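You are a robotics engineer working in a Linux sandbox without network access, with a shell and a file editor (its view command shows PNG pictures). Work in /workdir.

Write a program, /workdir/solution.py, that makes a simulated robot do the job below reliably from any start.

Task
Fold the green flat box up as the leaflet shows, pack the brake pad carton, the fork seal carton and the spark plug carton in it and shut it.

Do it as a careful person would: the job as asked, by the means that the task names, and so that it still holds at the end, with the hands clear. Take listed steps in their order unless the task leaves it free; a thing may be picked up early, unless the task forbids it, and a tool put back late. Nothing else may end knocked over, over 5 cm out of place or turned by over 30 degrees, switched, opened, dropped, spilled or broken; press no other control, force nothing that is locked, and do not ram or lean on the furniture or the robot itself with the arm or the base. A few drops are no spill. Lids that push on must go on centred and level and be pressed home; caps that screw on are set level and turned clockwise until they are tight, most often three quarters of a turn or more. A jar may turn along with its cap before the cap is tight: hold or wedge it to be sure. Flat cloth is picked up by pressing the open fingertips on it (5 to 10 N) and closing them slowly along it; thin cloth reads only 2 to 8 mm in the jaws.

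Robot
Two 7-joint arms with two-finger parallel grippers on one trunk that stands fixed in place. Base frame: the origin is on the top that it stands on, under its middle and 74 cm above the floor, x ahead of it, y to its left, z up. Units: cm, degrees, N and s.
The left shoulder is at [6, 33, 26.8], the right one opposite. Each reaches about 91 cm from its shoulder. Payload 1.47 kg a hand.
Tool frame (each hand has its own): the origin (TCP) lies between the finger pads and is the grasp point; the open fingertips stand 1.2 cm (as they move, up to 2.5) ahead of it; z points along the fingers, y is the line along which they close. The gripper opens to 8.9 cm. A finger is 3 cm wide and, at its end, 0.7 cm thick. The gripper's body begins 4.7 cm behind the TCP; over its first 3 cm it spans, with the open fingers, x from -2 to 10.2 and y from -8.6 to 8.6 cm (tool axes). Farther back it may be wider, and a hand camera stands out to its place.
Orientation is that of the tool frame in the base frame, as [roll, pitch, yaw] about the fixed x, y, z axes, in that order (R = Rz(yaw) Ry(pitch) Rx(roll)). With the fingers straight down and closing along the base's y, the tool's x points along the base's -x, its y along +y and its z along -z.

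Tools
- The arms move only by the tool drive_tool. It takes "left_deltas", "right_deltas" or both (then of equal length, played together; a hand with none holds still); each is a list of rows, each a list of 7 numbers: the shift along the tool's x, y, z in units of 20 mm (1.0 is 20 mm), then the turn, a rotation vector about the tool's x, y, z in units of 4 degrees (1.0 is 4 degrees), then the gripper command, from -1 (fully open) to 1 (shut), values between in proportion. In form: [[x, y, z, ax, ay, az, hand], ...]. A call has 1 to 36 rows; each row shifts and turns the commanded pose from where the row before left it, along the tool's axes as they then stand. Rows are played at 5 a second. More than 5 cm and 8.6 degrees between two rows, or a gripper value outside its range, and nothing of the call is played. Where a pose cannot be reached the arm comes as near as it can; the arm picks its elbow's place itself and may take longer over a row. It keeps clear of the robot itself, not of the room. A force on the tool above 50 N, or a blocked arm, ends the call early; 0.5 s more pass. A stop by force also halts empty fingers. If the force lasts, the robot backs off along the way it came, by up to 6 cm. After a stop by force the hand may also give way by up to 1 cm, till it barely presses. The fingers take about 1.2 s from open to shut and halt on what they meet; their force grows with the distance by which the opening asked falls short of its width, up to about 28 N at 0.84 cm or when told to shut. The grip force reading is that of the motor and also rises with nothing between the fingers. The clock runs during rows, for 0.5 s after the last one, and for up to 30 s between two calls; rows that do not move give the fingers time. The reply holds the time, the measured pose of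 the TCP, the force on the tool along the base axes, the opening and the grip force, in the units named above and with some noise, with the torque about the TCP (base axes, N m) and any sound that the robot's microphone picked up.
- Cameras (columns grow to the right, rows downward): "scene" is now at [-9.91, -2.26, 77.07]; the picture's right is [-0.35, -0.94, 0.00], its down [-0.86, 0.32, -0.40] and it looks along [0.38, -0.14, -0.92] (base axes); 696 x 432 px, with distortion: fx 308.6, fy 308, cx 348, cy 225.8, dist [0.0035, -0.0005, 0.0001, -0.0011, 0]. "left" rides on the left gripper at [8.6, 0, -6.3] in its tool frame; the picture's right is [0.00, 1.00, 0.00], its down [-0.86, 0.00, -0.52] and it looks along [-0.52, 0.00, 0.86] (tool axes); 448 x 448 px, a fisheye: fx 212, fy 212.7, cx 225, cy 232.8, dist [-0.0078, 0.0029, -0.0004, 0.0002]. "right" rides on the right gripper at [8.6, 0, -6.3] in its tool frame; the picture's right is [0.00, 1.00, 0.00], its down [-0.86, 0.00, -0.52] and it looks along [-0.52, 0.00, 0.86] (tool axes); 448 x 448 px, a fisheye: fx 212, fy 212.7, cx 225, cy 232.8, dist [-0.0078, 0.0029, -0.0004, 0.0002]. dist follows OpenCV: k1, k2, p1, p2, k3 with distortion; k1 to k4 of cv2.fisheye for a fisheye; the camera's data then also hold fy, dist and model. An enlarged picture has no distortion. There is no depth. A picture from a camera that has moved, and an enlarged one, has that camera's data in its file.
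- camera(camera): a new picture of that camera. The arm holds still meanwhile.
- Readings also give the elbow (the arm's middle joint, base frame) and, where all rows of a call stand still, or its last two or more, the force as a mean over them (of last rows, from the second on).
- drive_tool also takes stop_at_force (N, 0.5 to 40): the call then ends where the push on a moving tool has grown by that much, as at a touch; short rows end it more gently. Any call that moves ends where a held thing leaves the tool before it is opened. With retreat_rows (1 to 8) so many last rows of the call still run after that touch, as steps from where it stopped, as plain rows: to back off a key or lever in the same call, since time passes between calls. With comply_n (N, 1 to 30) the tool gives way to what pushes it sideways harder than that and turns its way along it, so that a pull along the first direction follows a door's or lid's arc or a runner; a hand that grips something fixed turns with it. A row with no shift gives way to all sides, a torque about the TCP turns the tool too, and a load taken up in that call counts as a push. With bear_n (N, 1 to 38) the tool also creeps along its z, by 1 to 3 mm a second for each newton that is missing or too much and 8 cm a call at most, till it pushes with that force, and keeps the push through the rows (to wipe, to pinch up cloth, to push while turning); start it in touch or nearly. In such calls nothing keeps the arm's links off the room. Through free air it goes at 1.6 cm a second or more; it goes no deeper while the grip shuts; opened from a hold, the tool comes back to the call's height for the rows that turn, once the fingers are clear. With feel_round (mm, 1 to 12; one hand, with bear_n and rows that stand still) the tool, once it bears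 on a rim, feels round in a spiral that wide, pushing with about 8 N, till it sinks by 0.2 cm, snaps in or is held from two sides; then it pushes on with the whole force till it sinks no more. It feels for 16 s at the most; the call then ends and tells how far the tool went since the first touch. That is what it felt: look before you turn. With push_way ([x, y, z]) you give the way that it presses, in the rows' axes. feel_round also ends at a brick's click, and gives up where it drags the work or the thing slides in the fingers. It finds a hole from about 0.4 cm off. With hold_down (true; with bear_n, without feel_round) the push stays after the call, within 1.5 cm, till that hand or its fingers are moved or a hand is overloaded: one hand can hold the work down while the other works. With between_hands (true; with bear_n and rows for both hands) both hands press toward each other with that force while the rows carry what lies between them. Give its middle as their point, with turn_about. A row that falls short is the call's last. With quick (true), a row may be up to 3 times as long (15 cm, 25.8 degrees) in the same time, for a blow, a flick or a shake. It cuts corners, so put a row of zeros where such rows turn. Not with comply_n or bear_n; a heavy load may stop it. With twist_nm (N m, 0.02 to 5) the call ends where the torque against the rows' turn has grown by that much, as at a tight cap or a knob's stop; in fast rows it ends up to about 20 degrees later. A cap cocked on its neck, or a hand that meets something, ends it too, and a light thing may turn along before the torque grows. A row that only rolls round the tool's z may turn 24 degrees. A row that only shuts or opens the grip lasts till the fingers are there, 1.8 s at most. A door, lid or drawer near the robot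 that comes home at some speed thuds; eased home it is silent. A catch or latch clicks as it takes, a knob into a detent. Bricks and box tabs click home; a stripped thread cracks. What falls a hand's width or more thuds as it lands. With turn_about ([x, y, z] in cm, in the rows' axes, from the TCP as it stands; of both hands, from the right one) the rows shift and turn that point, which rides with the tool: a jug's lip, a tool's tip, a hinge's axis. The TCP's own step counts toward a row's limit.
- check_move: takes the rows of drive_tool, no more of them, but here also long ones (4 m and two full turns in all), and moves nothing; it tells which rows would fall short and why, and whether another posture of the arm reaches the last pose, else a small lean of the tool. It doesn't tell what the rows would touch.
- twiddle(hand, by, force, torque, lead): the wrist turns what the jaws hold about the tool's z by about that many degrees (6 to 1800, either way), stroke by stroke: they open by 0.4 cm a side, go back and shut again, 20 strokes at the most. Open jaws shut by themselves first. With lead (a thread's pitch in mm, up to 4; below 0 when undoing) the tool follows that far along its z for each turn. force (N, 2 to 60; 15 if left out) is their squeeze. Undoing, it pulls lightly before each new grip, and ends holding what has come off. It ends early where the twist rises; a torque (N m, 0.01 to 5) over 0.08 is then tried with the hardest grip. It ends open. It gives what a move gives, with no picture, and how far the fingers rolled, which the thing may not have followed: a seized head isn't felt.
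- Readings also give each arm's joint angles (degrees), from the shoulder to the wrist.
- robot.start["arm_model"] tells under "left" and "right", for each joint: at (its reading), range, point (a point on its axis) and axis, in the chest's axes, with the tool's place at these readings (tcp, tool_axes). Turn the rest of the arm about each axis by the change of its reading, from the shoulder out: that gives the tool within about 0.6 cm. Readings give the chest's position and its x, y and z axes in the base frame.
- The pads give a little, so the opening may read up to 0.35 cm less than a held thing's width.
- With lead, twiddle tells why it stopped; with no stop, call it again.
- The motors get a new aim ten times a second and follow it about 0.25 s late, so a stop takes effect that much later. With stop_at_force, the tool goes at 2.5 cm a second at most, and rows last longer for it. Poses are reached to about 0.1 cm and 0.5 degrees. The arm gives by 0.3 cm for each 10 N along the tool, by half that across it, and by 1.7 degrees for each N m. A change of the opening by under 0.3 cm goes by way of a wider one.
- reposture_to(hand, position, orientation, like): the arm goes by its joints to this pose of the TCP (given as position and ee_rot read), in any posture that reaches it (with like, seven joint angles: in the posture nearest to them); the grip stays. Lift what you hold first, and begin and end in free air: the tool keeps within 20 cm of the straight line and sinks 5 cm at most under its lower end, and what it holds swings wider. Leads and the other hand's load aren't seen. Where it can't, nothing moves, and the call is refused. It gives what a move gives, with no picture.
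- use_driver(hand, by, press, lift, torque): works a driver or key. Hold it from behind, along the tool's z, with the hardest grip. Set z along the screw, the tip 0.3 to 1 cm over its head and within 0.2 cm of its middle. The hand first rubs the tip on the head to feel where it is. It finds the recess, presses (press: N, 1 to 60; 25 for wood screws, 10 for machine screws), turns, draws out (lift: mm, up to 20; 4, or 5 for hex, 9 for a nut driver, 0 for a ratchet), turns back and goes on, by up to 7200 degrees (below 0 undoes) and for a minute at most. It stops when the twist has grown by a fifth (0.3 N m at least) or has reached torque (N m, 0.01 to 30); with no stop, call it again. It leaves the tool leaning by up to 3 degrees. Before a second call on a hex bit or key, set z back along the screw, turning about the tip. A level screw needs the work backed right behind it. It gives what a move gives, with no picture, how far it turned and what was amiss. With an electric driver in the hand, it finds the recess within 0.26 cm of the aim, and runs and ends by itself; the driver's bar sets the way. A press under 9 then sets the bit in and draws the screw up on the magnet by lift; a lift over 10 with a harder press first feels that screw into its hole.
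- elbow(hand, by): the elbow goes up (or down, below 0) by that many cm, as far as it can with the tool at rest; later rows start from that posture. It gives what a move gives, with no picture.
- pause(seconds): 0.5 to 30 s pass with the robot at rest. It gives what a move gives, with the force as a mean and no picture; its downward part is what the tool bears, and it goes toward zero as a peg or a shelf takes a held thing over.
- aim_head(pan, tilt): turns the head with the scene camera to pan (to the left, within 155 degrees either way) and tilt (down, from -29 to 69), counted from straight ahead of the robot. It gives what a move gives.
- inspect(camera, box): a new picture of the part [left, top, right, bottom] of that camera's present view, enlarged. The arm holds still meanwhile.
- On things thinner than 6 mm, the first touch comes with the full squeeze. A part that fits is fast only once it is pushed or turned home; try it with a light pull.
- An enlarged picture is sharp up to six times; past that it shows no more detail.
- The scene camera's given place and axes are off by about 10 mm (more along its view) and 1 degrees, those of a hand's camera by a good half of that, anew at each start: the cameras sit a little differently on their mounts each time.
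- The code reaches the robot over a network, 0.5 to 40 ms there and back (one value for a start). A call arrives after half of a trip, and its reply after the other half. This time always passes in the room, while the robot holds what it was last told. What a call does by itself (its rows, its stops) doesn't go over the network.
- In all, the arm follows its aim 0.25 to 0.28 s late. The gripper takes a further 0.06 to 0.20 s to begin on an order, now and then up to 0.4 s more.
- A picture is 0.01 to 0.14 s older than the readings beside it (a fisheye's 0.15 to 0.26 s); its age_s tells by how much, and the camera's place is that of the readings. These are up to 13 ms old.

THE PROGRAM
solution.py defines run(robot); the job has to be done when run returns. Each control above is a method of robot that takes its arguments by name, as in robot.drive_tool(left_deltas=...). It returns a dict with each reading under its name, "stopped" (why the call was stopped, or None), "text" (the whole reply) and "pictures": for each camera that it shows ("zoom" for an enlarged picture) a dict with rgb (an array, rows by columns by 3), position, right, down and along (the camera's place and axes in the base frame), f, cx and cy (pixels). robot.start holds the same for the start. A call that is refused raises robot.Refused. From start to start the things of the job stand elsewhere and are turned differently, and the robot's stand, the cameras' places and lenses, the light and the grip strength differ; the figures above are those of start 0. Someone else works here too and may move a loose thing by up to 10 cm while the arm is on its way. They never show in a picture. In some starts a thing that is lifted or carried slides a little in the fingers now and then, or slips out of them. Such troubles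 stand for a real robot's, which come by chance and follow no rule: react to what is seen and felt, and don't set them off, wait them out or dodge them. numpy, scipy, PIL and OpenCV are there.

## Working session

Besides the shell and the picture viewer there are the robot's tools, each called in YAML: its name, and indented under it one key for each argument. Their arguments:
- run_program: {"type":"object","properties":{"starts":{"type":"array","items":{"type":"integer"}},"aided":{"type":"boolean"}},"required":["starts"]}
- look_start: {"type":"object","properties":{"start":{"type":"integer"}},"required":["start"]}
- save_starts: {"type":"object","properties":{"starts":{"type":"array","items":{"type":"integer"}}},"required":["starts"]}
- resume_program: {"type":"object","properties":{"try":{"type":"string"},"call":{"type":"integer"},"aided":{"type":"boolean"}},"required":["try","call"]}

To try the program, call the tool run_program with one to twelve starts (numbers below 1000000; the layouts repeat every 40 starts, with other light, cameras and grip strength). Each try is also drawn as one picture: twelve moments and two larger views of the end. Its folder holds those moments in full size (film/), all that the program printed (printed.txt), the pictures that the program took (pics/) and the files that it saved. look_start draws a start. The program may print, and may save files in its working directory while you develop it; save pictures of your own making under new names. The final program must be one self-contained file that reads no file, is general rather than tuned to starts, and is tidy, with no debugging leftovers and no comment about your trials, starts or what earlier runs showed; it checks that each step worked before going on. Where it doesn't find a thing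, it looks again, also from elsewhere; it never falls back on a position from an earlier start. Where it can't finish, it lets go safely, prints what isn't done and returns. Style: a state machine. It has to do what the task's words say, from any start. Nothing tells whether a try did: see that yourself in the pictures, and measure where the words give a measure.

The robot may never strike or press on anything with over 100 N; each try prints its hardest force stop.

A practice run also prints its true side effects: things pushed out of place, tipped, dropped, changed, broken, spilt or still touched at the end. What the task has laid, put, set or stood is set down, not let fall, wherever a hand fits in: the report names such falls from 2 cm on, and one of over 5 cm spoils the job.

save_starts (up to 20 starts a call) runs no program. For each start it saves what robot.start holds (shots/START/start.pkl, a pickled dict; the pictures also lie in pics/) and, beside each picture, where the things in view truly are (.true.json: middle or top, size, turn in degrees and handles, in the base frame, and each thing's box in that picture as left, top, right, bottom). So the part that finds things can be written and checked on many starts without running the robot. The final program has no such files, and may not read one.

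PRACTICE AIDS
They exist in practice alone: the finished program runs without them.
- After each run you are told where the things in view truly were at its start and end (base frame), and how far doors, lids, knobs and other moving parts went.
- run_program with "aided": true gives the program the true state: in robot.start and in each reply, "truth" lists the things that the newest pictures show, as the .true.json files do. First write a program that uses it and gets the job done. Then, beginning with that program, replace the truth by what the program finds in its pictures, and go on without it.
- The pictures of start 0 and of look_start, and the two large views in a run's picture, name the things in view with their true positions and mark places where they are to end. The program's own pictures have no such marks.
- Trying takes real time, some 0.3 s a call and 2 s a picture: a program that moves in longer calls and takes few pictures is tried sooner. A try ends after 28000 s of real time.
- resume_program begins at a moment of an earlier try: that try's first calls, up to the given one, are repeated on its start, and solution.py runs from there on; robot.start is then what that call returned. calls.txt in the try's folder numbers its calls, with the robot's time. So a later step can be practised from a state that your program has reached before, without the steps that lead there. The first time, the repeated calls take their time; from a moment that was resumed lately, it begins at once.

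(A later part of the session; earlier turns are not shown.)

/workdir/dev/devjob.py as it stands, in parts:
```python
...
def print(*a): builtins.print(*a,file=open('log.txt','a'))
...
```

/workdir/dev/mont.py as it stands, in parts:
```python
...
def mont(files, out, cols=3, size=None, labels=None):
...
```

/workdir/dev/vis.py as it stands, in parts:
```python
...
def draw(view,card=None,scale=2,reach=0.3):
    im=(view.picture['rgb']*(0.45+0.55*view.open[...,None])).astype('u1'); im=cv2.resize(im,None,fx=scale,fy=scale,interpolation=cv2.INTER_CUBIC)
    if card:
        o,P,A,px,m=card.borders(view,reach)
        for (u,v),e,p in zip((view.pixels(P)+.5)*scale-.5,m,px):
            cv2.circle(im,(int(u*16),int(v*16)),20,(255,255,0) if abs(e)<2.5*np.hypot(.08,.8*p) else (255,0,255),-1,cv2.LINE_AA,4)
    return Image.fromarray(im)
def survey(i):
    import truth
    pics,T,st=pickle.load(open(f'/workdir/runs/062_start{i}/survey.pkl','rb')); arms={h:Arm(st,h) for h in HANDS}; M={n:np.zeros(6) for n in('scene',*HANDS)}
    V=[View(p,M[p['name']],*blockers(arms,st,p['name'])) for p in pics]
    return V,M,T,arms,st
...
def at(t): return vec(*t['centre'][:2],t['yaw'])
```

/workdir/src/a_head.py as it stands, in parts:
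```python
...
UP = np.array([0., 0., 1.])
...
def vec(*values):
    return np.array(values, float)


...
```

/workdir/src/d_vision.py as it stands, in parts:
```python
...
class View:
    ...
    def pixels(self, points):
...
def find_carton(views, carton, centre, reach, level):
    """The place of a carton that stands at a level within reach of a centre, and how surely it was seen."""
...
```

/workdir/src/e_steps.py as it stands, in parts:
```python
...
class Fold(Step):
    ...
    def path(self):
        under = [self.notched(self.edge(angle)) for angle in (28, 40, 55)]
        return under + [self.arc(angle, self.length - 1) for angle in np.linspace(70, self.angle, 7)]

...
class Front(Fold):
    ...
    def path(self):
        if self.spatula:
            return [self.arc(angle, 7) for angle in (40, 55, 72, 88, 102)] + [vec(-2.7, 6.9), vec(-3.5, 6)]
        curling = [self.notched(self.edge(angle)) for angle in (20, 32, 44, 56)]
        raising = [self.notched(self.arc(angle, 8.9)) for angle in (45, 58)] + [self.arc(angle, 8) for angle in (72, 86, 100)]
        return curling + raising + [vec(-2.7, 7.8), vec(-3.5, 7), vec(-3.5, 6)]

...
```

```bash
cd /workdir; cat dev/devjob.py dev/fake.py dev/mk.sh dev/vis.py dev/rooms.py dev/truth.py dev/ed.py dev/g1.py dev/g2.py dev/g3.py
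```

```text
import pickle,time
T0=time.time()
np.set_printoptions(precision=2, suppress=True, linewidth=220)
import builtins
def print(*a): builtins.print(*a,file=open('log.txt','a'))
ALL=[s for _,ss in STAGES for s in ss]
def short(n): return ''.join(w[0] for w in n.split()).upper()
class Dev(Job):
    two=1; last={}; n=0; MAXCALLS=900; MAXTIME=2000; rep=[]; patience=0; START=0; DONE=[]; PLAN=None; STOP=None; LEAF=None
    def __init__(s,robot):
        super().__init__(robot); s.T={}; s.note(robot.start); call=s.body.call; s.shots=[]
        def c(tool,**k):
            r=call(tool,**k); s.note(r); s.n+=1
            if s.n>s.MAXCALLS or time.time()-T0>s.MAXTIME: raise SystemExit('too many calls')
            if r.get('stopped'): print('   STOP',r['stopped'][11:85])
            for l in r['text'].split('\n'):
                if 'out of reach' in l or not l.startswith(('left','right','clock','chest','head','taken','stopped','stops')): print('   TEXT',l[:140])
            if r.get('pictures'):
                pickle.dump(dict(pictures=r['pictures'],truth=dict(s.T),now=r.get('truth'),reading={k:v for k,v in s.body.reading.items() if k not in('pictures','truth')},done=[x.name for x in s.done],model={k:v for k,v in robot.start.items() if k not in('pictures','truth')}),open(f'shot{len(s.shots):03d}.pkl','wb')); s.shots.append(0)
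            return r
        s.body.call=c
    def note(s,r):
        for t in r.get('truth') or []: s.T[t['name']]=t
    def at(s,n): t=s.T[n]; return vec(*t['centre'][:2],t['yaw'])
    def survey(s):
        s.done=[x for n in s.DONE for x in ALL if short(x.name)==n]
        s.body.room=dev_room(s.START,s.body,s.LEAF)
        if s.done or 'green flat box' not in s.T:
            for h in ('scene','left','right'): s.body.call('camera',camera=h)
        s.place=s.at('green flat box')
        for c in s.cartons:
            c.place=s.at(c.name) if c.name in s.T else vec(*s.CARTONS[c.name])
            c.packed='C' in s.DONE
        if s.PLAN:
            class Fixed:
                def plan(_,done,place):
                    out=[]
                    for n,way in s.PLAN:
                        x=next(x for x in ALL if short(x.name)==n)
                        if x in done: continue
                        way=np.array(way,float)
                        if not out and norm(way[-1,:2]-place[:2])<2.5 and abs(wrap(way[-1,2]-place[2]))<6: way=way[-1:]
                        out.append((x,way))
                    return out
            s.chart=Fixed()
        else: s.chart=Chart(s.body,s.place[2])
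        return s.plan
    def plan(s):
        if s.done and short(s.done[-1].name)==s.STOP: return None
        n=super().plan(); s.rep=s.rep+[(n.__name__,len(s.done))]
        if s.rep.count(s.rep[-1])>7: raise SystemExit('loop')
        print(f"t{s.body.reading['clock']:.0f} #{s.n} ==",n.__name__,s.agenda[0][0].name if s.agenda else '',s.place); return n
    def look(s,hands):
        s.body.call('pause',seconds=0.5)
        for h in hands: s.body.call('camera',camera=h)
        p=s.at('green flat box'); s.place=vec(*p[:2],s.place[2]+wrap(p[2]-s.place[2]))
    def look_at(s,c,h):
        s.body.call('camera',camera=h); p=s.at(c.name); c.place=vec(*p[:2],c.place[2]+wrap(p[2]-c.place[2]))
    def check(s,step):
        s.body.call('pause',seconds=0.5)
        for h in HANDS: s.body.call('camera',camera=h)
    def watch(s,tag):
        if tag=='pinched':
            c=to_base(s.place,vec(0,6,0)); s.body.call('aim_head',pan=float(azimuth(c)),tilt=float(min(68,np.degrees(np.arctan2(72,norm(c))))))
        else: s.body.call('camera',camera='scene')
        s.log(tag)
    def latched(s): return s.T['green flat box inner wall']['now']>75
    def shut(s): return s.T['green flat box lid']['now']>82 and s.T['green flat box back wall']['now']>80
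    def look_round(s):
        s.look(('scene','left','right'))
        for c in s.cartons: c.place=s.at(c.name)
    def log_weight(s,h): s.body.call('pause',seconds=1.5); print('   weight',s.body.force(h))
    def angles(s):
        b=s.T['green flat box']
        return f"d{from_base(s.place,vec(*b['centre']))[:2].round(1)} t{b['tilt']} "+' '.join(f"{short(n[15:])}={t['now']:.0f}" for n,t in sorted(s.T.items()) if 'now' in t and abs(t['now']-s.last.get(n,0))>1.5 and not s.last.update({n:t['now']}))
    def log(s,tag,other=None):
        h=s.stance.worker; R=turn(UP,-s.place[2])
        if other:
            p,Q=s.body.pose(other); tag+=str(from_base(s.place,p+Q[:,2]*2.45-Q[:,0]*1.5).round(1))
        print(re.sub(r'\.(?=[ \]])| +(?= )|(?<=\[) ','',f"  {tag:8s} t{s.body.reading['clock']:.0f} {h[0]} tip{s.tip().round(1)} F{(R@s.body.force(h)).round(0)} H{(R@s.body.force(OTHER[h])).round(0)} w{s.body.opening(h):.1f} | "+s.angles()).replace(' w0.0','').replace(' t0 ',' '))

def ticket(tag):
    import os
    for i in range(99):
        try: os.mkdir(f'/tmp/ticket_{tag}_{i}'); return i
        except FileExistsError: pass
"""Kinematic dry run of the whole state machine: python dev/fake.py START..."""
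import sys,time,os,pickle; sys.path.insert(0,'/workdir/dev')
import truth
exec(''.join(open(f'/workdir/src/{n}.py').read() for n in('a_head','b_arm','c_body','e_steps','f_plan','g_job'))+open('/workdir/dev/rooms.py').read())
np.set_printoptions(precision=0,suppress=True,linewidth=200)
def short(n): return ''.join(w[0] for w in n.split()).upper()
class Fake:
    class Refused(Exception): pass
    def __init__(s,i):
        s.start=truth.start(i); s.arms={h:Arm(s.start,h) for h in HANDS}; s.q={h:np.array(s.start[h+'_joint angles'],float) for h in HANDS}
        s.aim={h:s.arms[h].frames(s.q[h])[:2] for h in HANDS}; s.w={h:8.9 for h in HANDS}; s.t=0; s.worst=[]; s.tag=''; s.grasp=None; s.n=0
    def reply(s):
        r={'heard':'click','stopped':None,'clock':s.t}; s.n+=1
        for h in HANDS:
            p,R=s.arms[h].frames(s.q[h])[:2]
            r.update({h+'_position':p,h+'_ee_rot':Rotation.from_matrix(R).as_euler('xyz',degrees=True),h+'_force':[0,0,20],h+'_gripper_width':max(s.w[h],s.grasp or 0),h+'_joint angles':s.q[h]})
        return r
    def check(s,h,miss=0):
        b=s.arms[h].balls(s.q[h]); g=gap_between(b,s.arms[OTHER[h]].balls(s.q[OTHER[h]])); c=s.room.clearance(b)
        lim=np.minimum(s.q[h]-s.arms[h].low,s.arms[h].high-s.q[h]).min()
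        if g<-1.5 or c<-0.5 or miss>0.3 or lim<0: s.worst.append((s.tag,h,round(float(g),1),round(float(c),1),round(float(miss),1),round(float(lim))))
    def reposture_to(s,hand,position,orientation,like):
        like=np.array(like); d=np.abs(like-s.q[hand]).max(); s.t+=1+d/45
        for q in np.linspace(s.q[hand],like,6)[1:]: s.q[hand]=q; s.check(hand)
        s.aim[hand]=s.arms[hand].frames(like)[:2]; return s.reply()
    def drive_tool(s,left_deltas=None,right_deltas=None,**k):
        for h,rows in (('left',left_deltas),('right',right_deltas)):
            for j,r in enumerate(rows or []):
                p,R=s.aim[h]; assert norm(np.array(r[:3]))*2<=5 and norm(np.array(r[3:6]))*4<=8.6
                s.aim[h]=p+R@np.array(r[:3])*2,R@Rotation.from_rotvec(np.array(r[3:6])*4,degrees=True).as_matrix(); s.w[h]=(1-r[6])*4.45
                if j%3==2 or j==len(rows)-1: s.q[h],miss=s.arms[h].solve(*s.aim[h],s.q[h]); s.check(h,miss)
                s.t+=0.2
        s.t+=0.5; return s.reply()
    def camera(s,camera): return s.reply()
    def pause(s,seconds): s.t+=seconds; return s.reply()
class Dry(Job):
    patience=0; two=1
    def finish(s): pass
    def survey(s):
        i=s.i; T=truth.things(i); at=lambda n:vec(*T[n]['centre'][:2],T[n]['yaw'])
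        s.body.room=s.body.robot.room=dev_room(i,s.body,T['box leaflet']['centre'][:2] if 'box leaflet' in T else None)
        s.place=at('green flat box'); s.body.press=lambda *a,**k:True
        for c in s.cartons: c.place=at(c.name)
        f=f'/tmp/chart{i}.pkl'; t=time.time()
        if os.environ.get('FIX'):
            exec(open(f'/tmp/plan{i}.py').read(),globals()); ALL=[x for _,ss in STAGES for x in ss]
            class Fixed:
                def plan(_,done,place):
                    out=[]
                    for n,way in PLAN:
                        x=next(x for x in ALL if short(x.name)==n)
                        if x in done: continue
                        way=np.array(way,float)
                        if not out and norm(way[-1,:2]-place[:2])<2.5 and abs(wrap(way[-1,2]-place[2]))<6: way=way[-1:]
                        out.append((x,way))
                    return out
            ch=Fixed()
        elif os.path.exists(f):
            d=pickle.load(open(f,'rb')); ch=Chart.__new__(Chart); ch.__dict__=d; ch.body=s.body; ch.costs={x:d['costs'][x.name] for _,ss in STAGES for x in ss}
        else:
            ch=Chart(s.body,s.place[2]); pickle.dump({**ch.__dict__,'body':None,'costs':{x.name:c for x,c in ch.costs.items()}},open(f,'wb'))
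        s.chart=ch; s.out=f'start {i} {s.place} chart {time.time()-t:.0f}s:'; s.k=0; return s.plan
    def plan(s):
        n=super().plan(); s.k+=1; assert s.k<40,s.out
        s.body.robot.tag=n.__name__+' '+short(s.agenda[0][0].name)
        if n==s.fold: s.out+=' '+short(s.agenda[0][0].name)
        elif n==s.slide: s.out+=f' ->{s.agenda[0][1][-1]}'
        return n
    def transfer(s,c,k):
        s.body.robot.grasp=c.size[1]; r=super().transfer(c,k); s.body.robot.grasp=None
        s.out+=f' {c.name[0]}:{k.hand[0]}'+('' if k.level else f'{c.place[:2]}')
        return r
    def bear_on(s,*a): s.out+='.'; super().bear_on(*a)
    def look(s,hands): pass
    def look_at(s,c,h): pass
    def check(s,step): pass
    def recover(s): pass
    def latched(s): return True
    def look_round(s): pass
    def shut(s): return True
    def log(s,*t): pass
    def watch(s,t): pass
    def log_weight(s,h): pass
def bite(self,job):
    job.approach([self.pose(job.stance.variant, self.length + 1.2, z, 0) for z in (0.7,)]); job.body.robot.t+=12; return False
Fold.bite=bite; Fold.resisted=lambda *a:True
if __name__=='__main__':
  for i in map(int,sys.argv[1:]):
    t=time.time(); r=Fake(i); j=Dry(r); j.i=i
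    try: j.run()
    except AssertionError as e: print('LOOP')
    w={}
    for x in r.worst: w[x[:2]]=min(w.get(x[:2],x),x,key=lambda y:min(y[2],y[3],-y[4],y[5]))
    print(j.out,f'| done {len(j.done)} robot {r.t:.0f}s calls {r.n} cpu {time.time()-t:.0f}s',list(w.values()),flush=True)
#!/bin/bash
cd /workdir; cat src/a_head.py src/b_arm.py src/c_body.py src/e_steps.py src/f_plan.py src/g_job.py dev/rooms.py dev/devjob.py dev/$1.py > solution.py; python -m py_compile solution.py
import sys,glob,pickle,time; sys.path.insert(0,'/workdir/dev')
exec(''.join(open(f'/workdir/src/{n}.py').read() for n in('a_head','b_arm','d_vision')))
from PIL import Image
from mont import mont
np.set_printoptions(precision=2,suppress=True,linewidth=200)
def short(n): return ''.join(w[0] for w in n.split()).upper()
def blockers(arms,reading,own):
    B,R=[],[]
    for h,a in arms.items():
        b=a.balls(np.array(reading[h+'_joint angles'],float),reading[h+'_gripper_width']); k=np.r_[0:8,len(HAND_BALLS)+2:len(b)] if h==own else np.arange(len(b))
        B+=[b[k],a.foot+np.outer([0,12],UP)]; R+=[ARM_RADII[k]*1.5,[9]*2]
    B.append(np.array([(0,0,3),(0,0,9),(5,0,9),(-8,0,9)]+[(-0.26*(z-8),0,z) for z in range(14,45,5)])); R.append([8,7,6,7]+[5]*7)
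    return np.concatenate(B),np.concatenate(R)
def shots(run):
    S=[pickle.load(open(f,'rb')) for f in sorted(glob.glob(f'/workdir/runs/{run}/shot*.pkl'))]
    arms={h:Arm(S[0]['model'],h) for h in HANDS}; mounts={n:np.zeros(6) for n in('scene',*HANDS)}
    for d in S:
        (n,p),=d['pictures'].items(); d['name']=n; d['view']=View(p,mounts[n],*blockers(arms,d['reading'],n))
        b=d['truth']['green flat box']; d['place']=vec(*b['centre'][:2],b['yaw']); d['fresh']=any(t['name']=='green flat box' for t in d['now'])
        d['angles']={k:float(d['truth'].get('green flat box '+k,{}).get('now',0)) for k in PANELS}
    return S,mounts
def draw(view,card=None,scale=2,reach=0.3):
    im=(view.picture['rgb']*(0.45+0.55*view.open[...,None])).astype('u1'); im=cv2.resize(im,None,fx=scale,fy=scale,interpolation=cv2.INTER_CUBIC)
    if card:
        o,P,A,px,m=card.borders(view,reach)
        for (u,v),e,p in zip((view.pixels(P)+.5)*scale-.5,m,px):
            cv2.circle(im,(int(u*16),int(v*16)),20,(255,255,0) if abs(e)<2.5*np.hypot(.08,.8*p) else (255,0,255),-1,cv2.LINE_AA,4)
    return Image.fromarray(im)
def survey(i):
    import truth
    pics,T,st=pickle.load(open(f'/workdir/runs/062_start{i}/survey.pkl','rb')); arms={h:Arm(st,h) for h in HANDS}; M={n:np.zeros(6) for n in('scene',*HANDS)}
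    V=[View(p,M[p['name']],*blockers(arms,st,p['name'])) for p in pics]
    return V,M,T,arms,st
SURVEYS=(0,23,1,5,33,20,7,9,16,31,27,12)
CART={'brake pad carton':('red',(7.8,5,2.2)),'fork seal carton':('blue',(5,5,2.)),'spark plug carton':('yellow',(8.8,2.5,2.3))}
def cuboid(size): return np.array(list(itertools.product((-.5,.5),(-.5,.5),(0,1))))*size
def at(t): return vec(*t['centre'][:2],t['yaw'])
def dev_room(i,body,leaf=None):
    feet=[a.foot for a in body.arms.values()]
    if i in (0,11,23,25): return Room(-45.,vec(-100,-25),vec(62,54),vec(56,2.9,-45),feet)
    if i in (7,9): return Room(90.,vec(-100,-54),vec(58,26),vec(-13,30,90),feet)
    if i in (15,16,19,24,27,31,36): return Room(90.,vec(-100,-47),vec(42,30),vec(-19,14,90),feet)
    if i==12: return Room(45.,vec(-60,-32),vec(105,48),vec(33,77,45),feet)
    return Room(-45.,vec(-70,-25),vec(90,54),vec(*(leaf or (68,-12)),-45),feet)
import json,pickle,numpy as np
def things(i):
    T={}
    for c in ['scene','left','right']:
        for t in json.load(open(f'/workdir/shots/{i}/pics/000_{c}.true.json'))['things']: T[t['name']]=t
    return T
def start(i): return pickle.load(open(f'/workdir/shots/{i}/start.pkl','rb'))
def Rz(a):
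    a=np.radians(a); c,s=np.cos(a),np.sin(a); return np.array([[c,-s,0],[s,c,0],[0,0,1]])
def sub(p,pairs):
    p='/workdir/'+p; s=open(p).read()
    for a,b in pairs:
        assert s.count(a)==1,(p,a,s.count(a)); s=s.replace(a,b)
    open(p,'w').write(s)
def between(p,a,b,new):
    p='/workdir/'+p; s=open(p).read(); i=s.index(a); j=s.index(b,i) if b else len(s); open(p,'w').write(s[:i]+new+s[j:])
def run(robot):
    import pickle
    b=Body(robot); b.room=dev_room(8,b,(75,-17)); b.level=0; rng=np.random.default_rng(int(abs(robot.start['right_position'][1])*100)); out=[]
    def post(h,p,R): return b.arms[h].follow([(p,R)])[0][0]
    L0=post('left',vec(36,8,22),attitude(180)); 
    for lean,cam,w in ((0,90,0.),(28,180,0.),(22,-90,8.9)):
        pR,RR=vec(36,-16,16),attitude(-110,lean,cam)
        b.travel({'left':L0,'right':post('right',pR,RR)}); b.move('right',[(None,None,w)]); b.move('left',[(None,None,w)])
        for k in range(45):
            az=rng.uniform(30,150); R=attitude(az+rng.uniform(-30,30),rng.choice([0,0,18,38]),rng.choice([0,90,180,-90])); d=heading(az)
            end=pR+UP*rng.uniform(-8,8)+d*3; start=end+d*23
            p0,R0=b.aim['left']; rows=[np.r_[(start-p0)@R0/2,Rotation.from_matrix(R0.T@R).as_rotvec(degrees=True)/4,1-2*w/8.9].tolist()]+[np.r_[(end-start)@R/2/35,0,0,0,1-2*w/8.9].tolist()]*35
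            try: r=robot.check_move(left_deltas=rows)
            except robot.Refused as e: print('refused',e); continue
            if k<3: print(r['text'][:700])
            out.append(dict(text=r['text'],start=start,end=end,R=R,w=w,qR=b.joints('right'),qL=b.joints('left')))
        # the margin of reposture_to
        for az,cam2 in ((70,90),(70,180),(70,0)):
            R=attitude(az,0,cam2)
            for dist in np.arange(5,26,0.7):
                q=post('left',pR+heading(az)*dist,R); p,Q=b.arms['left'].frames(q)[:2]
                try: b.call('reposture_to',hand='left',position=p.tolist(),like=q.tolist(),orientation=Rotation.from_matrix(Q).as_euler('xyz',degrees=True).tolist())
                except robot.Refused as e: why=str(e); continue
                b.aim['left']=p,Q; G=distances(b.balls('left',q),b.balls('right',b.joints('right')))-ARM_RADII[:,None]-ARM_RADII
                print('accepted',lean,cam,w,cam2,round(dist,1),G.min().round(1),np.array(np.unravel_index(G.argmin(),G.shape)),why); break
            b.shift('left',heading(az)*12); b.swing('left',L0)
    pickle.dump((out,{k:v for k,v in robot.start.items() if k not in('pictures','truth')}),open('probe.pkl','wb'))
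def run(robot):
    import pickle
    b=Body(robot); pics=[dict(p,name=n) for n,p in robot.start['pictures'].items()]; T={t['name']:t for t in robot.start['truth']}
    for pan in (-135,-45,45,135):
        r=b.call('aim_head',pan=pan,tilt=62); print(list(r['pictures']),r['clock']); pics+=[dict(p,name=n) for n,p in r['pictures'].items()]; T.update({t['name']:t for t in r['truth']})
    pickle.dump((pics,T,{k:v for k,v in robot.start.items() if k not in('pictures','truth')}),open('survey.pkl','wb'))
    if abs(T['green flat box']['centre'][0]-64)<2 and T['green flat box']['centre'][1]>40:
        b.room=dev_room(12,b); out=[]
        for h,p,az,lean in (('left',(22,2,16),10,62),('right',(22,-2,18),-10,50),('left',(8,17,22),55,45),('right',(8,-17,22),-55,45),('right',(-2,-17,22),-70,25),('left',(14,10,30),40,20)):
            try:
                q,room=b.arms[h].follow([(vec(*p),attitude(az,lean,180))]); print(h,p,room)
                b.enter(h,q); b.call('pause',seconds=.5); out.append(b.call('camera',camera=h)['pictures'][h])
            except Exception as e: print(e)
        pickle.dump(out,open('mast.pkl','wb'))
def run(robot):
    import pickle
    b=Body(robot); pics=[dict(p,name=n) for n,p in robot.start['pictures'].items()]; T={t['name']:t for t in robot.start['truth']}
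    for pan in (-90,0,90):
        b.call('aim_head',pan=pan,tilt=60); b.call('pause',seconds=.5); r=b.call('camera',camera='scene'); pics+=[dict(p,name=n) for n,p in r['pictures'].items()]; T.update({t['name']:t for t in r['truth']})
    pickle.dump((pics,T,{k:v for k,v in robot.start.items() if k not in('pictures','truth')}),open('survey.pkl','wb'))
    b.call('aim_head',pan=150,tilt=-25)
```

```bash
cd /workdir; cat /tmp/w9.py; echo ------; cat /tmp/w3.py; echo ------; cat /tmp/w10.py; echo -----; cat /tmp/w7.py; cat dev/mont.py; ls runs | tail -30
```

```text
import sys; sys.path.insert(0,'/workdir/dev')
exec(open('/workdir/dev/vis.py').read())
rng=np.random.default_rng(0)
for st in sys.argv[1:]:
    S,M=shots(f'061_start{st}'); c=Card()
    flat=[k for k,d in enumerate(S) if max(map(abs,d['angles'].values()))<2 and d['name']!='scene']
    k0=next(k for k in flat if [d['name'][0] for d in S[k:k+6]]==list('lllrrr'))
    c.place=S[k0]['place']+[.5,-.5,1]; q=c.fit([d['view'] for d in S[k0:k0+6]],mounts=[(M[h],[.5]*6) for h in HANDS]); print('START',st)
    for k,d in enumerate(S):
        if d['name']=='scene': continue
        tcp=np.array(d['reading'][d['name']+'_position'])
        for t in d['now']:
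            if t['name'] in CART and norm(tcp[:2]-t['centre'][:2])<6 and d['reading'][d['name']+'_gripper_width']>2 or t['name'] in CART and len(d['done'])==11 and d['angles']['lid']<40:
                col,size=CART[t['name']]; s=90 if col=='blue' else 180; so=[cuboid(size)+UP*(t['centre'][2]-size[2]/2)]; t0=time.time()
                K=type('K',(),dict(size=size,colour=col,symmetry=s)); p,q=find_carton([d['view']],K,at(t)+rng.normal(size=3)*3,13,t['centre'][2]-size[2]/2); e=p-at(t); e[2]=(e[2]+s/2)%s-s/2
                print(k,col[0],f'z{tcp[2]:.0f} {q:.2f}',e.round(1),f'{time.time()-t0:.1f}s')
------
import sys; sys.path.insert(0,'/workdir/dev')
exec(open('/workdir/dev/vis.py').read())
rng=np.random.default_rng(0)
for st in sys.argv[1:]:
    S,M=shots(f'061_start{st}'); c=Card()
    flat=[k for k,d in enumerate(S) if max(map(abs,d['angles'].values()))<2 and d['name']!='scene']
    k0=next(k for k in flat if [d['name'][0] for d in S[k:k+6]]==list('lllrrr'))
    c.place=S[k0]['place']+[.5,-.5,1]; q=c.fit([d['view'] for d in S[k0:k0+6]],mounts=[(M[h],[.5]*6) for h in HANDS]); print('START',st,q[0],c.place-S[k0]['place'])
    k=k0+6; groups=[]
    while k<len(S):
        n=2 if k+1<len(S) and S[k]['name']=='left' and S[k+1]['name']=='right' and S[k+1]['reading']['clock']-S[k]['reading']['clock']<0.6 else 1
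        groups.append((k,S[k:k+n])); k+=n
    old=S[k0]['angles']
    for k,G in groups:
        if G[0]['name']=='scene': continue
        d=G[-1]; V=[g['view'] for g in G]; new=[n for n in PANELS if d['angles'][n]-old[n]>35]; old=d['angles']
        if d['angles']['back wall']>70: c.angles.update({'back wall':90,'lid':90,'lid flap':80})
        for n in new:
            c.angles[n]={'lid flap':60,'left lid wing':95,'right lid wing':95}.get(n,90 if 'wall' in n else 85)
            if 'side' in n: c.angles[n[:-4]+'front ear']=c.angles[n[:-4]+'back ear']=-15
        e0=rng.normal(size=3)*[.5,.5,1.5]; c.place=d['place']+e0
        t=time.time(); q=c.fit(V); g=''
        for n in new:
            if 'wall' not in n and n!='lid' and d['angles']['back wall']<70: g+=f" {short(n)} margin {c.gauge(V,n):.0f} {c.angles[n]:.0f}/{d['angles'][n]:.0f}"; q=c.fit(V,reaches=(.5,.3,.2))
        e=from_base(d['place'],c.place*[1,1,0])[:2]; ea={short(n):round(c.angles[n]-d['angles'][n]) for n in PANELS if abs(c.angles[n]-d['angles'][n])>5}
        print(k,len(G),len(d['done']),f"q{q[0]:.2f} n{len(c.last[0])}",q[1],'err',e,round(c.place[2]-d['place'][2],1),ea or '',g,'' if d['fresh'] else 'stale')
------
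import sys; sys.path.insert(0,'/workdir/dev')
exec(open('/workdir/dev/vis.py').read())
rng=np.random.default_rng(0)
for st in sys.argv[1:]:
    S,M=shots(f'061_start{st}'); c=Card()
    flat=[k for k,d in enumerate(S) if max(map(abs,d['angles'].values()))<2 and d['name']!='scene']
    k0=next(k for k in flat if [d['name'][0] for d in S[k:k+6]]==list('lllrrr'))
    c.place=S[k0]['place']+[.5,-.5,1]; q=c.fit([d['view'] for d in S[k0:k0+6]],mounts=[(M[h],[.5]*6) for h in HANDS]); print('START',st)
    k=k0+6; groups=[]
    while k<len(S):
        n=2 if k+1<len(S) and S[k]['name']=='left' and S[k+1]['name']=='right' and S[k+1]['reading']['clock']-S[k]['reading']['clock']<0.6 else 1
        groups.append((k,S[k:k+n])); k+=n
    for k,G in groups:
        d=G[-1]; V=[g['view'] for g in G]; c.angles=dict(d['angles'])
        if G[0]['name']=='scene' or len(d['done'])==10: continue
        w=rng.uniform(0,360); e0=heading(w)*rng.uniform(1.5,10)+UP*rng.normal()*12; c.place=d['place']+e0; p0=c.place.copy()
        q0=c.fit(V); e1=c.place-d['place']; c.angles=dict(d['angles']); t=time.time()
        p,a,b=search(V,'green',c.solids(),p0,14,p0[2]+np.arange(-40,41,4.),.7); p,a,b=search(V,'green',c.solids(),p,4,p[2]+np.arange(-8,9,2.),.5)
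        c.place=p; q=c.fit(V,doubt=(2,2,5))
        print(k,len(G),len(d['done']),e0.round(0),f'direct q{q0[0]:.2f}',e1.round(1),f'| search {a:.2f} {b:.2f}',(p-d['place']).round(1),f'q{q[0]:.2f}',(c.place-d['place']).round(1),f'{time.time()-t:.1f}s')
-----
import sys; sys.path.insert(0,'/workdir/dev')
exec(open('/workdir/dev/vis.py').read())
ims=[];L=[]
for i in SURVEYS:
    V,M,T,arms,st=survey(i); c=Card(); c.place=at(T['green flat box']); c.fit(V,doubt=(2,2,5),mounts=[(M['scene'],[1]*6)]+[(M[h],[.5]*6) for h in HANDS],reaches=(2.5,2,1.6,1.2,.8,.5,.3))
    import truth; T.setdefault('box leaflet',truth.things(i).get('box leaflet',dict(centre=[0,0],yaw=0)))
    t=time.time(); r,q=find_room(V,[a.foot for a in arms.values()],c); e=from_base(r.leaflet,at(T['box leaflet'])*[1,1,0])
    print(i,wrap(r.yaw),r.low,r.high,r.leaflet,f'{q:.2f}',e[:2],wrap(2*(r.leaflet[2]-T['box leaflet']['yaw']))/2,f'{time.time()-t:.1f}s')
    g=table_grid(vec(5,0),120,.6); lab=votes(V,[wood(v) for v in V],g).sum(0); im=np.repeat((128+127*lab).astype('u1')[...,None],3,-1)
    im[np.abs(r.inside(g))<.4]=(255,0,0); im[np.abs(r.distance(g+UP))<.4]=(0,0,255)
    ims.append(Image.fromarray(im)); L.append(i)
mont(ims,'view/a.png',4,labels=L)
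import sys
from PIL import Image, ImageDraw
def mont(files, out, cols=3, size=None, labels=None):
    ims=[Image.open(f).convert('RGB') if isinstance(f,str) else f for f in files]
    if size: ims=[i.resize(size, Image.LANCZOS) for i in ims]
    w=max(i.width for i in ims); h=max(i.height for i in ims)
    rows=(len(ims)+cols-1)//cols
    M=Image.new('RGB',(w*cols,h*rows))
    for k,i in enumerate(ims):
        M.paste(i,((k%cols)*w,(k//cols)*h))
        if labels: ImageDraw.Draw(M).text(((k%cols)*w+3,(k//cols)*h+3),str(labels[k]),fill=(255,255,0))
    M.save(out)
if __name__=='__main__':
    mont(sys.argv[3:],sys.argv[1],int(sys.argv[2]),labels=[f.split('/')[-1] for f in sys.argv[3:]])
059_start8
060_start0
060_start1
060_start12
060_start16
060_start23
060_start31
060_start5
060_start7
060_start9
061_start113
061_start128
061_start153
061_start33
061_start48
061_start73
061_start8
061_start88
062_start0
062_start1
062_start12
062_start16
062_start20
062_start23
062_start27
062_start31
062_start33
062_start5
062_start7
062_start9
```

```bash
cd /workdir; cat runs/061_start8/log.txt | cut -c1-190 | head -230
```

```text
ticket 3
t0 #0 == clear_way right side [ 45.3 -57.2 -42. ]
   STOP row 9 (right hand): the force on the tool changed by as much as was asked;
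t28 #15 == clear_way right side [ 45.3 -57.2 -42. ]
   STOP row 8 (right hand): the force on the tool changed by as much as was asked;
t52 #29 == clear_way right side [ 45.3 -57.2 -42. ]
   STOP row 8 (left hand): the force on the tool changed by as much as was asked; 
t79 #45 == slide right side [ 45.3 -57.2 -42. ]
t95 #57 == slide right side [ 39.2 -46.  -42. ]
t107 #69 == calibrate right side [ 37.2 -43.1 -42. ]
t133 #90 == fold right side [ 37.2 -43.1 -42. ]
 edge t157 r tip[15.4 0.1 0.1] F[12 1 2] H[-4 2 14] | d[0.4 -0.2] 
 prised t162 r tip[13.8 0 3.4] F[9 -2 3] H[-7 2 14] | d[0.3 -0.2] RS=46
 set t166 r tip[16.3 0.2 0.5] F[-0 0 0] H[-6 1 14] | d[0.3 -0.2] RS=19
 felt 152 10.0 t174 r tip[7.4 0 2.4] F[3 -2 10] H[-4 2 14] | d[0.3 -0.2] RBE=-16 RFE=-16 RS=142
 held t180 r tip[7.2 0 2.1] F[5 0 10] H[-5 0 14] | d[0.3 -0.2] RBE=-30 RFE=-30 RS=147
 left t182 r tip[12.9 -0.1 8.9] F[-0 -0 0] H[-4 0 14] | d[0.3 -0.2] RBE=-13 RFE=-13 RS=86
t184 #126 == slide left side [ 37.2 -43.1 -42. ]
t202 #137 == fold left side [  38.9  -39.3 -102. ]
 edge t228 l tip[-15.1 0.2 0.1] F[-11 -2 3] H[4 -0 16] | d[-0.1 -0 ] 
 prised t234 l tip[-13.4 0.3 3.5] F[-10 -0 3] H[5 -1 16] | d[-0 0] LS=47
 set t238 l tip[-16.4 -0 0.5] F[0 -1 0] H[6 -0 15] | d[-0 0] LS=19
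 felt 152 9.6 t245 l tip[-7.3 0.1 2.2] F[-9 -3 6] H[6 1 15] | d[0.1 0 ] LBE=-16 LFE=-16 LS=142
   STOP row 2 (right hand): the force on the tool passed its limit at 50 N (the re
fold: stopped in row 2 (right hand): the force on the tool passed its limit at 50 N (the readings are from after the stop); the commanded pose is now the measured one
t250 #173 == fold left side [  38.9  -40.2 -102. ]
 edge t271 l tip[-12.8 0.1 0.1] F[-2 0 4] H[5 0 13] | d[-0.1 0.2] LBE=-5 LFE=-5 LS=84
 set t275 l tip[-15.9 -0.1 0.7] F[-1 0 -1] H[4 -0 14] | d[-0.1 0.2] LS=77
 felt 152 10.4 t282 l tip[-7.1 0.1 2.3] F[-7 -4 7] H[4 0 14] | d[-0.1 0.2] LBE=-23 LFE=-23 LS=145
 held t289 l tip[-7 0.1 2.1] F[-8 -4 8] H[4 1 14] | d[-0.1 0.2] LBE=-32 LFE=-32 LS=148
 left t291 l tip[-13.3 0 9 ] F[0 -0 0] H[4 1 13] | d[-0.1 0.2] LBE=-14 LFE=-14 LS=87
t292 #206 == fold left front ear [  38.9  -40.2 -102. ]
 held t325 l tip[-6.6 -5.8 1.8] F[2 -1 1] H[2 -0 10] | d[0.4 0.4] LFE=150 LS=79
 left t327 l tip[-8.1 -10.8 9.2] F[-0 0 -0] H[1 -1 10] | d[0.4 0.4] LFE=86
t328 #225 == fold right front ear [  39.  -40. -102.]
 held t354 r tip[6.5 -6.1 1.6] F[0 0 1] H[-1 -1 10] | d[0.1 0.1] RFE=143
 left t356 r tip[ 7.9 -11.1 8.9] F[-0 -1 -1] H[-1 0 10] | d[0.1 0.1] RFE=82 RS=83
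t357 #245 == fold right back ear [  39.2  -40.5 -101. ]
 held t368 r tip[6.2 6 1.3] F[-1 -0 0] H[1 2 10] | d[0.1 0.1] RBE=145
 left t370 r tip[7.2 10.8 9 ] F[0 0 0] H[1 1 9] | d[0.1 0.1] RBE=83
t372 #253 == slide left back ear [  39.2  -40.5 -101. ]
t395 #264 == fold left back ear [ 33.3 -30.2 -12. ]
 held t418 l tip[-6.5 6.1 1.4] F[1 0 0] H[-1 -1 9] | d[0 0] LBE=146 LS=85 RS=87
 left t420 l tip[-7.9 11.3 8.9] F[0 -0 0] H[-1 -0 8] | d[0 0] LBE=84 LS=83
t422 #279 == fold front wall [ 33.3 -30.2 -12. ]
 edge t449 r tip[ 0.2 -18.9 0 ] F[-1 -10 4] H[0 5 16] | d[0.1 -0.2] 
 prised t457 r tip[ 0.2 -16.8 4.6] F[-1 -7 3] H[0 5 17] | d[0.1 -0.1] FW=6 IW=15 WT=33
 first t459 r tip[ 0.2 -20 4.6] F[0 -1 -1] H[-2 5 16] | d[0.1 -0.1] FW=-0 IW=-1 WT=11
 edge t464 r tip[-0.3 -19.5 0.2] F[ 2 -10 2] H[-1 7 17] | d[0.1 0 ] 
 prised t472 r tip[-0.3 -16.2 4.6] F[1 -5 2] H[-1 7 17] | d[0.1 0 ] FW=6 IW=13 WT=53
 set t477 r tip[-0.3 -16.5 3.3] F[-0 -0 0] H[-0 5 16] w7.0 | d[0.1 -0.1] FW=-0 IW=-0 WT=23
 scoop t478 r tip[-0 -16.6 2.5] F[-1 -0 0] H[-0 5 17] w7.0 | d[0.1 -0.1] 
 scoop t479 r tip[ 0 -14.2 2.4] F[-2 -1 -0] H[-0 4 17] w7.0 | d[0.1 -0.1] 
 scoop t480 r tip[ 0 -13.6 2.8] F[1 -1 0] H[1 6 16] w7.0 | d[0.1 -0.1] WT=26
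 scoop t481 r tip[-0 -12.9 3.8] F[0 -2 -1] H[0 5 16] w7.0 | d[0.1 -0.1] FW=5 IW=3 WT=32
 scoop t482 r tip[ 0 -12 4.8] F[0 -2 -0] H[-1 5 16] w7.0 | d[0.1 -0.1] FW=8 IW=5 WT=38
 scoop t483 r tip[ 0 -12.5 5.2] F[-1 -2 -2] H[-0 4 16] w4.0 | d[0.1 -0.1] FW=19
 scoop t484 r tip[ 0 -11.3 6.6] F[1 -3 -0] H[-1 5 16] w4.0 | d[0.1 -0.1] FW=33
 scoop t486 r tip[-0 -9.8 7.6] F[2 -3 -1] H[0 4 16] w4.0 | d[0.1 -0.1] FW=46 WT=41
 scoop t487 r tip[-0 -8.2 8.2] F[-0 -3 2] H[-0 5 16] w4.0 | d[0.1 -0.1] FW=60 RFE=85 RS=85
 scoop t488 r tip[-0 -6.8 8.3] F[-1 -2 2] H[0 5 15] w4.0 | d[0.1 -0.1] FW=72 RFE=87
 again t492 r tip[ 0 -17.8 4.2] F[-1 0 0] H[1 4 15] | d[0.1 -0.1] FW=33 IW=1 RFE=82 WT=24
 felt 160 4.5 t497 r tip[0 -5.3 6.1] F[0 -4 3] H[-0 4 16] | d[0.1 -0.1] FW=92 IW=10 LFE=105 RFE=104 RS=82 WT=60
 shut t502 r tip[0.1 -4.6 2.7] F[-0 1 5] H[0 3 15] | d[0.1 -0.1] FW=90 IW=34 LFE=92 LS=91 RFE=90 RS=90 WT=98
 released t504 r tip[-0.1 -9.9 11.5] F[-0 -0 0] H[0 3 15] | d[0.1 -0.2] FW=50 IW=14 LFE=86 LS=88 RFE=85 RS=87 WT=54
 up t509 r tip[0.1 -4.9 7.2] F[1 -4 -3] H[0 3 15] w8.6 | d[0.1 -0.2] FW=90 LFE=91 RFE=93
 roll t510 r tip[0.1 -6.7 5.5] F[-2 -4 3] H[0 4 16] w3.7 | d[0.1 -0.1] LFE=94
 roll t511 r tip[0.2 -6.6 4.7] F[1 -4 3] H[-0 5 16] w3.7 | d[0.1 -0.1] IW=17 WT=67
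 roll t512 r tip[0.2 -6.6 4.3] F[0 -7 3] H[-0 4 16] w3.4 | d[0.1 -0.1] IW=21 RFE=95 WT=77
 roll t513 r tip[0.2 -6.8 3.9] F[-2 -6 6] H[-0 4 16] w3.1 | d[0.1 -0.1] IW=24 RS=89 WT=88
 roll t514 r tip[0.2 -7 3.5] F[-2 -6 10] H[-1 4 15] w2.7 | d[0.1 -0.1] IW=29 LS=90 RFE=93 WT=96
 roll t515 r tip[0.3 -7 2.9] F[-2 -9 14] H[0 4 15] w2.7 | d[0.1 -0.1] IW=38 LFE=92 WT=98
 roll t516 r tip[0.3 -7 1.7] F[1 -3 7] H[1 3 16] w2.8 | d[0.1 -0.1] IW=51
 pinched t520 r tip[0.2 -7.6 1.5] F[-3 5 8] H[1 1 13] w2.1 | d[0.2 -0.3] FW=89 IW=69 LFE=90 RFE=90 WT=92
 pinched t522 r tip[0.3 -7.6 1.5] F[-2 4 10] H[1 0 14] w2.0 | d[0.2 -0.3] IW=74 WT=89
 left False 0 t527 r tip[0.2 -7.9 11 ] F[-1 0 -1] H[2 1 15] w3.4 | d[0.1 -0.3] FW=52 IW=41 LFE=86 LS=88 RFE=85 RS=87 WT=56
 up t531 r tip[0.1 -5 6.8] F[0 -6 -3] H[1 1 15] w8.6 | d[0.1 -0.3] FW=91 LFE=92 RFE=93
 roll t533 r tip[0.2 -6.8 5.2] F[-0 -2 2] H[0 4 16] w3.8 | d[0.1 -0.1] 
 roll t534 r tip[0.2 -6.7 4.3] F[-0 -4 1] H[0 3 15] w3.8 | d[0.1 -0.1] LFE=90 RFE=92 WT=55
 roll t535 r tip[0.2 -6.9 3.7] F[ 0 -14 0] H[-1 7 17] w2.8 | d[0.1 0 ] IW=54 LFE=92 RFE=94 WT=66
   STOP row 2 (right hand): the held thing left the tool; the commanded pose is no
 roll t538 r tip[0.2 -6.7 3.5] F[1 -0 0] H[-2 7 20] w3.1 | d[0.2 0.1] IW=52 WT=72
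 roll t538 r tip[0.2 -6.8 3.2] F[1 -4 6] H[-2 7 20] w2.6 | d[0.2 0.1] IW=58 WT=79
 roll t539 r tip[0.2 -6.9 2.3] F[1 -6 6] H[-1 7 19] w2.7 | d[0.2 0.1] RS=89 WT=87
   STOP row 1 (right hand): the held thing left the tool; the commanded pose is no
 roll t542 r tip[0.2 -6.9 1.4] F[-0 -4 1] H[-1 4 15] w2.6 | d[0.2 0.1] IW=64 LFE=90 RFE=90 WT=91
 pinched t546 r tip[0.2 -7.7 1.3] F[-0 2 7] H[1 -0 14] w1.4 | d[0.1 -0.1] IW=101 WT=72
 pinched t549 r tip[0.1 -7.9 1.3] F[1 -6 8] H[1 2 15] w0.9 | d[0.1 -0.1] IW=108
 dragged t551 r tip[0.1 -7.9 1.2] F[-9 -8 32] H[0 2 15] w0.9 | d[0.1 -0.1] 
 left True 0 t555 r tip[-0.1 -7.8 11.2] F[-0 -0 0] H[-0 2 15] w3.0 | d[0 -0.1] IW=102 WT=77
   TEXT heard: click, click
 top True 2 t560 r tip[0.2 -8 5.1] F[-7 2 22] H[0 1 16] | d[0 -0.1] IW=96 WT=83
t562 #388 == fold left lid wing [ 33.3 -30.2 -12. ]
 edge t586 l tip[-13.7 22 0.1] F[-11 0 4] H[2 2 14] | d[0 0] 
 prised t592 l tip[-12 22.2 2.7] F[-12 3 4] H[7 0 12] | d[0.2 0 ] LLW=44
 set t596 l tip[-15.2 22 0.5] F[-0 0 0] H[6 0 13] | d[0.1 0 ] LLW=17
 felt 163 4.6 t603 l tip[-6.8 21.9 1.5] F[-1 -1 5] H[6 0 12] | d[0.1 0 ] LLW=150
 held t609 l tip[-6.9 21.9 1 ] F[1 -1 5] H[5 0 13] | d[0.1 0 ] LLW=160
 left t611 l tip[-12.2 22 9 ] F[0 -1 1] H[5 -1 13] | d[0.1 0 ] LLW=94
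t612 #425 == slide right lid wing [ 33.2 -30.1 -12. ]
t639 #438 == fold right lid wing [  33.1  -20.8 -122. ]
 edge t663 r tip[13.8 22.3 0.1] F[9 -1 4] H[-4 -1 14] | d[0 0.1] LS=90
 prised t668 r tip[12.2 22.4 2.9] F[11 1 4] H[-6 -2 14] | d[-0.1 0.2] RLW=46
 set t672 r tip[14.9 22.5 0.9] F[-1 0 -0] H[-6 -1 14] | d[-0 0.2] RLW=18
 felt 163 4.8 t679 r tip[6.9 22.4 1.1] F[1 0 4] H[-6 -1 15] | d[-0 0.2] RLW=159
 held t685 r tip[6.9 22.4 1 ] F[-0 -0 5] H[-6 -0 14] | d[-0 0.2] 
 left t688 r tip[11.9 22.3 8.7] F[0 0 0] H[-7 -0 14] | d[-0 0.2] RLW=94
t688 #476 == fold lid flap [  33.1  -20.8 -122. ]
 edge t704 r tip[0.1 33.1 0 ] F[-0 9 4] H[-1 -5 15] | d[-0 0.2] 
 prised t709 r tip[0.2 31.8 2.7] F[0 10 4] H[-1 -6 15] | d[-0 0.2] LF=43
 set t713 r tip[-0.1 34.1 0.7] F[0 -0 2] H[-1 -6 15] | d[-0 0.2] LF=17
 felt 106 3.5 t720 r tip[-0 28.5 3 ] F[1 3 3] H[0 -5 17] | d[-0 0.2] LF=102
 held t727 r tip[-0 28.1 2.9] F[1 3 3] H[-1 -5 16] | d[-0 0.2] LF=109
 left t729 r tip[-0.1 32.7 8.6] F[-0 -1 0] H[-2 -6 16] | d[-0 0.2] LF=60
t730 #509 == fold cartons [  33.1  -20.8 -122. ]
   STOP row 8 (left hand): the force on the tool changed by as much as was asked; 
   STOP row 8 (left hand): the force on the tool changed by as much as was asked; 
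   STOP row 7 (left hand): the force on the tool changed by as much as was asked; 
t808 #556 == fold lid [  33.1  -20.8 -122. ]
 pinched t834 r tip[-9.4 20.6 1.4] F[-0 0 -0] H[1 1 14] w0.3 | d[-0 0] LLW=90
 wall t840 r tip[-9.3 15.5 10.2] F[-0 4 -4] H[1 0 15] w0.3 | d[-0 -0.1] LBE=87 L=-9 RBE=86
 let go t844 r tip[-9.3 15.2 16.7] F[1 1 0] H[1 0 14] w3.2 | d[0.1 -0.1] BW=17 LBE=84 L=-1 RBE=83
 on wall[-0.1 -6.8 5.6] t851 r tip[-9.3 15.2 16.7] F[0 -0 -1] H[-3 -3 12] w3.2 | d[-0.1 -0.3] 
 raised t860 r tip[0.2 11.5 17.3] F[1 1 0] H[-3 -3 11] | d[-0.1 -0.3] BW=76 L=10
 135 t863 r tip[-0.1 4.8 9.5] F[0 1 2] H[-3 -3 12] | d[-0.1 -0.3] BW=90 LBE=90 L=43 RBE=90
 157 t868 r tip[-0.1 5.8 6.3] F[-0 -0 4] H[-0 0 1] | d[-0.1 -0.3] L=64
 on wall[0 -6.8 5.3] t873 r tip[-0.1 6 6.4] F[1 2 4] H[-4 -7 14] | d[-0.1 -0.3] LF=96
 tucked t873 r tip[-0.1 6 6.4] F[1 2 4] H[-4 -7 14] | d[-0.1 -0.3] 
 159 t875 r tip[-0.1 4.7 7.1] F[1 9 6] H[-4 -6 13] | d[-0.1 -0.3] L=61
 162 t876 r tip[-0.1 3.4 7 ] F[1 5 4] H[-4 -6 14] | d[-0.1 -0.3] L=68 LF=105
 165 t877 r tip[-0.1 2.7 6.9] F[1 5 5] H[-3 -6 13] | d[-0.1 -0.3] L=71 LF=108
 168 t878 r tip[-0.1 2.1 6.6] F[0 3 4] H[-3 -6 14] | d[-0.1 -0.3] L=75 LF=110
 171 t879 r tip[-0.1 2 6.5] F[0 3 8] H[-4 -5 13] | d[-0.1 -0.3] 
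 173 t879 r tip[-0.1 2 6.4] F[2 3 10] H[-4 -5 12] | d[-0.1 -0.3] L=77
 entered t879 r tip[-0.1 2 6.4] F[2 3 10] H[-4 -5 12] | d[-0.1 -0.3] 
 alone t881 r tip[-0.1 1.8 6.1] F[-0 2 2] H[1 0 -0] | d[-0.1 -0.3] L=82 LF=96
 pressed t887 r tip[-0 -1.3 5.1] F[3 -1 12] H[-1 -0 -0] | d[-0.1 -0.4] L=93 LF=87
 up 1 t892 r tip[-0.1 -1.3 5.6] F[-1 0 0] H[-0 0 -0] | d[-0.1 -0.3] 
 up 4 t894 r tip[-0.1 -1.3 8.7] F[0 -0 -0] H[0 -0 -1] | d[-0.1 -0.3] 
 later t915 r tip[-0.1 -1.3 8.7] F[0 -1 -0] H[0 0 -0] | d[-0.1 -0.3] 
t916 #622 == finish lid [  33.3  -20.8 -122. ]
```

```bash
cd /workdir; export OMP_NUM_THREADS=1 OPENBLAS_NUM_THREADS=1; cat > /tmp/x1.py <<'E'
import sys; sys.path.insert(0,'/workdir/dev')
exec(open('/workdir/dev/vis.py').read())
ims=[];L=[]
for i in (5,12):
    V,M,T,arms,st=survey(i)
    K=type('K',(),dict(size=(5,5,2.),colour='blue',symmetry=90)); p,q=find_carton(V,K,vec(25,0),90,0); print(i,p,q,at(T['fork seal carton']))
    for v in V:
        if v.fisheye: continue
        for pt in (p,at(T['fork seal carton'])):
            u=v.pixels(pt*[1,1,0]+UP)
            if 20<u[0]<676 and 20<u[1]<412:
                x,y=u.astype(int); im=draw(v,None,1).crop((x-40,y-40,x+40,y+40)).resize((240,240),Image.BICUBIC); ims.append(im); L.append(f'{i} {pt[:2].round()}')
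mont(ims,'view/a.png',5,labels=L)
E
python /tmp/x1.py
```

```text
5 [-23.25  76.    51.  ] 0.7026238 [ 30.4 -38.4  10. ]
12 [7.5  0.88 0.  ] 0.82203305 [43.5 44.  59. ]
```

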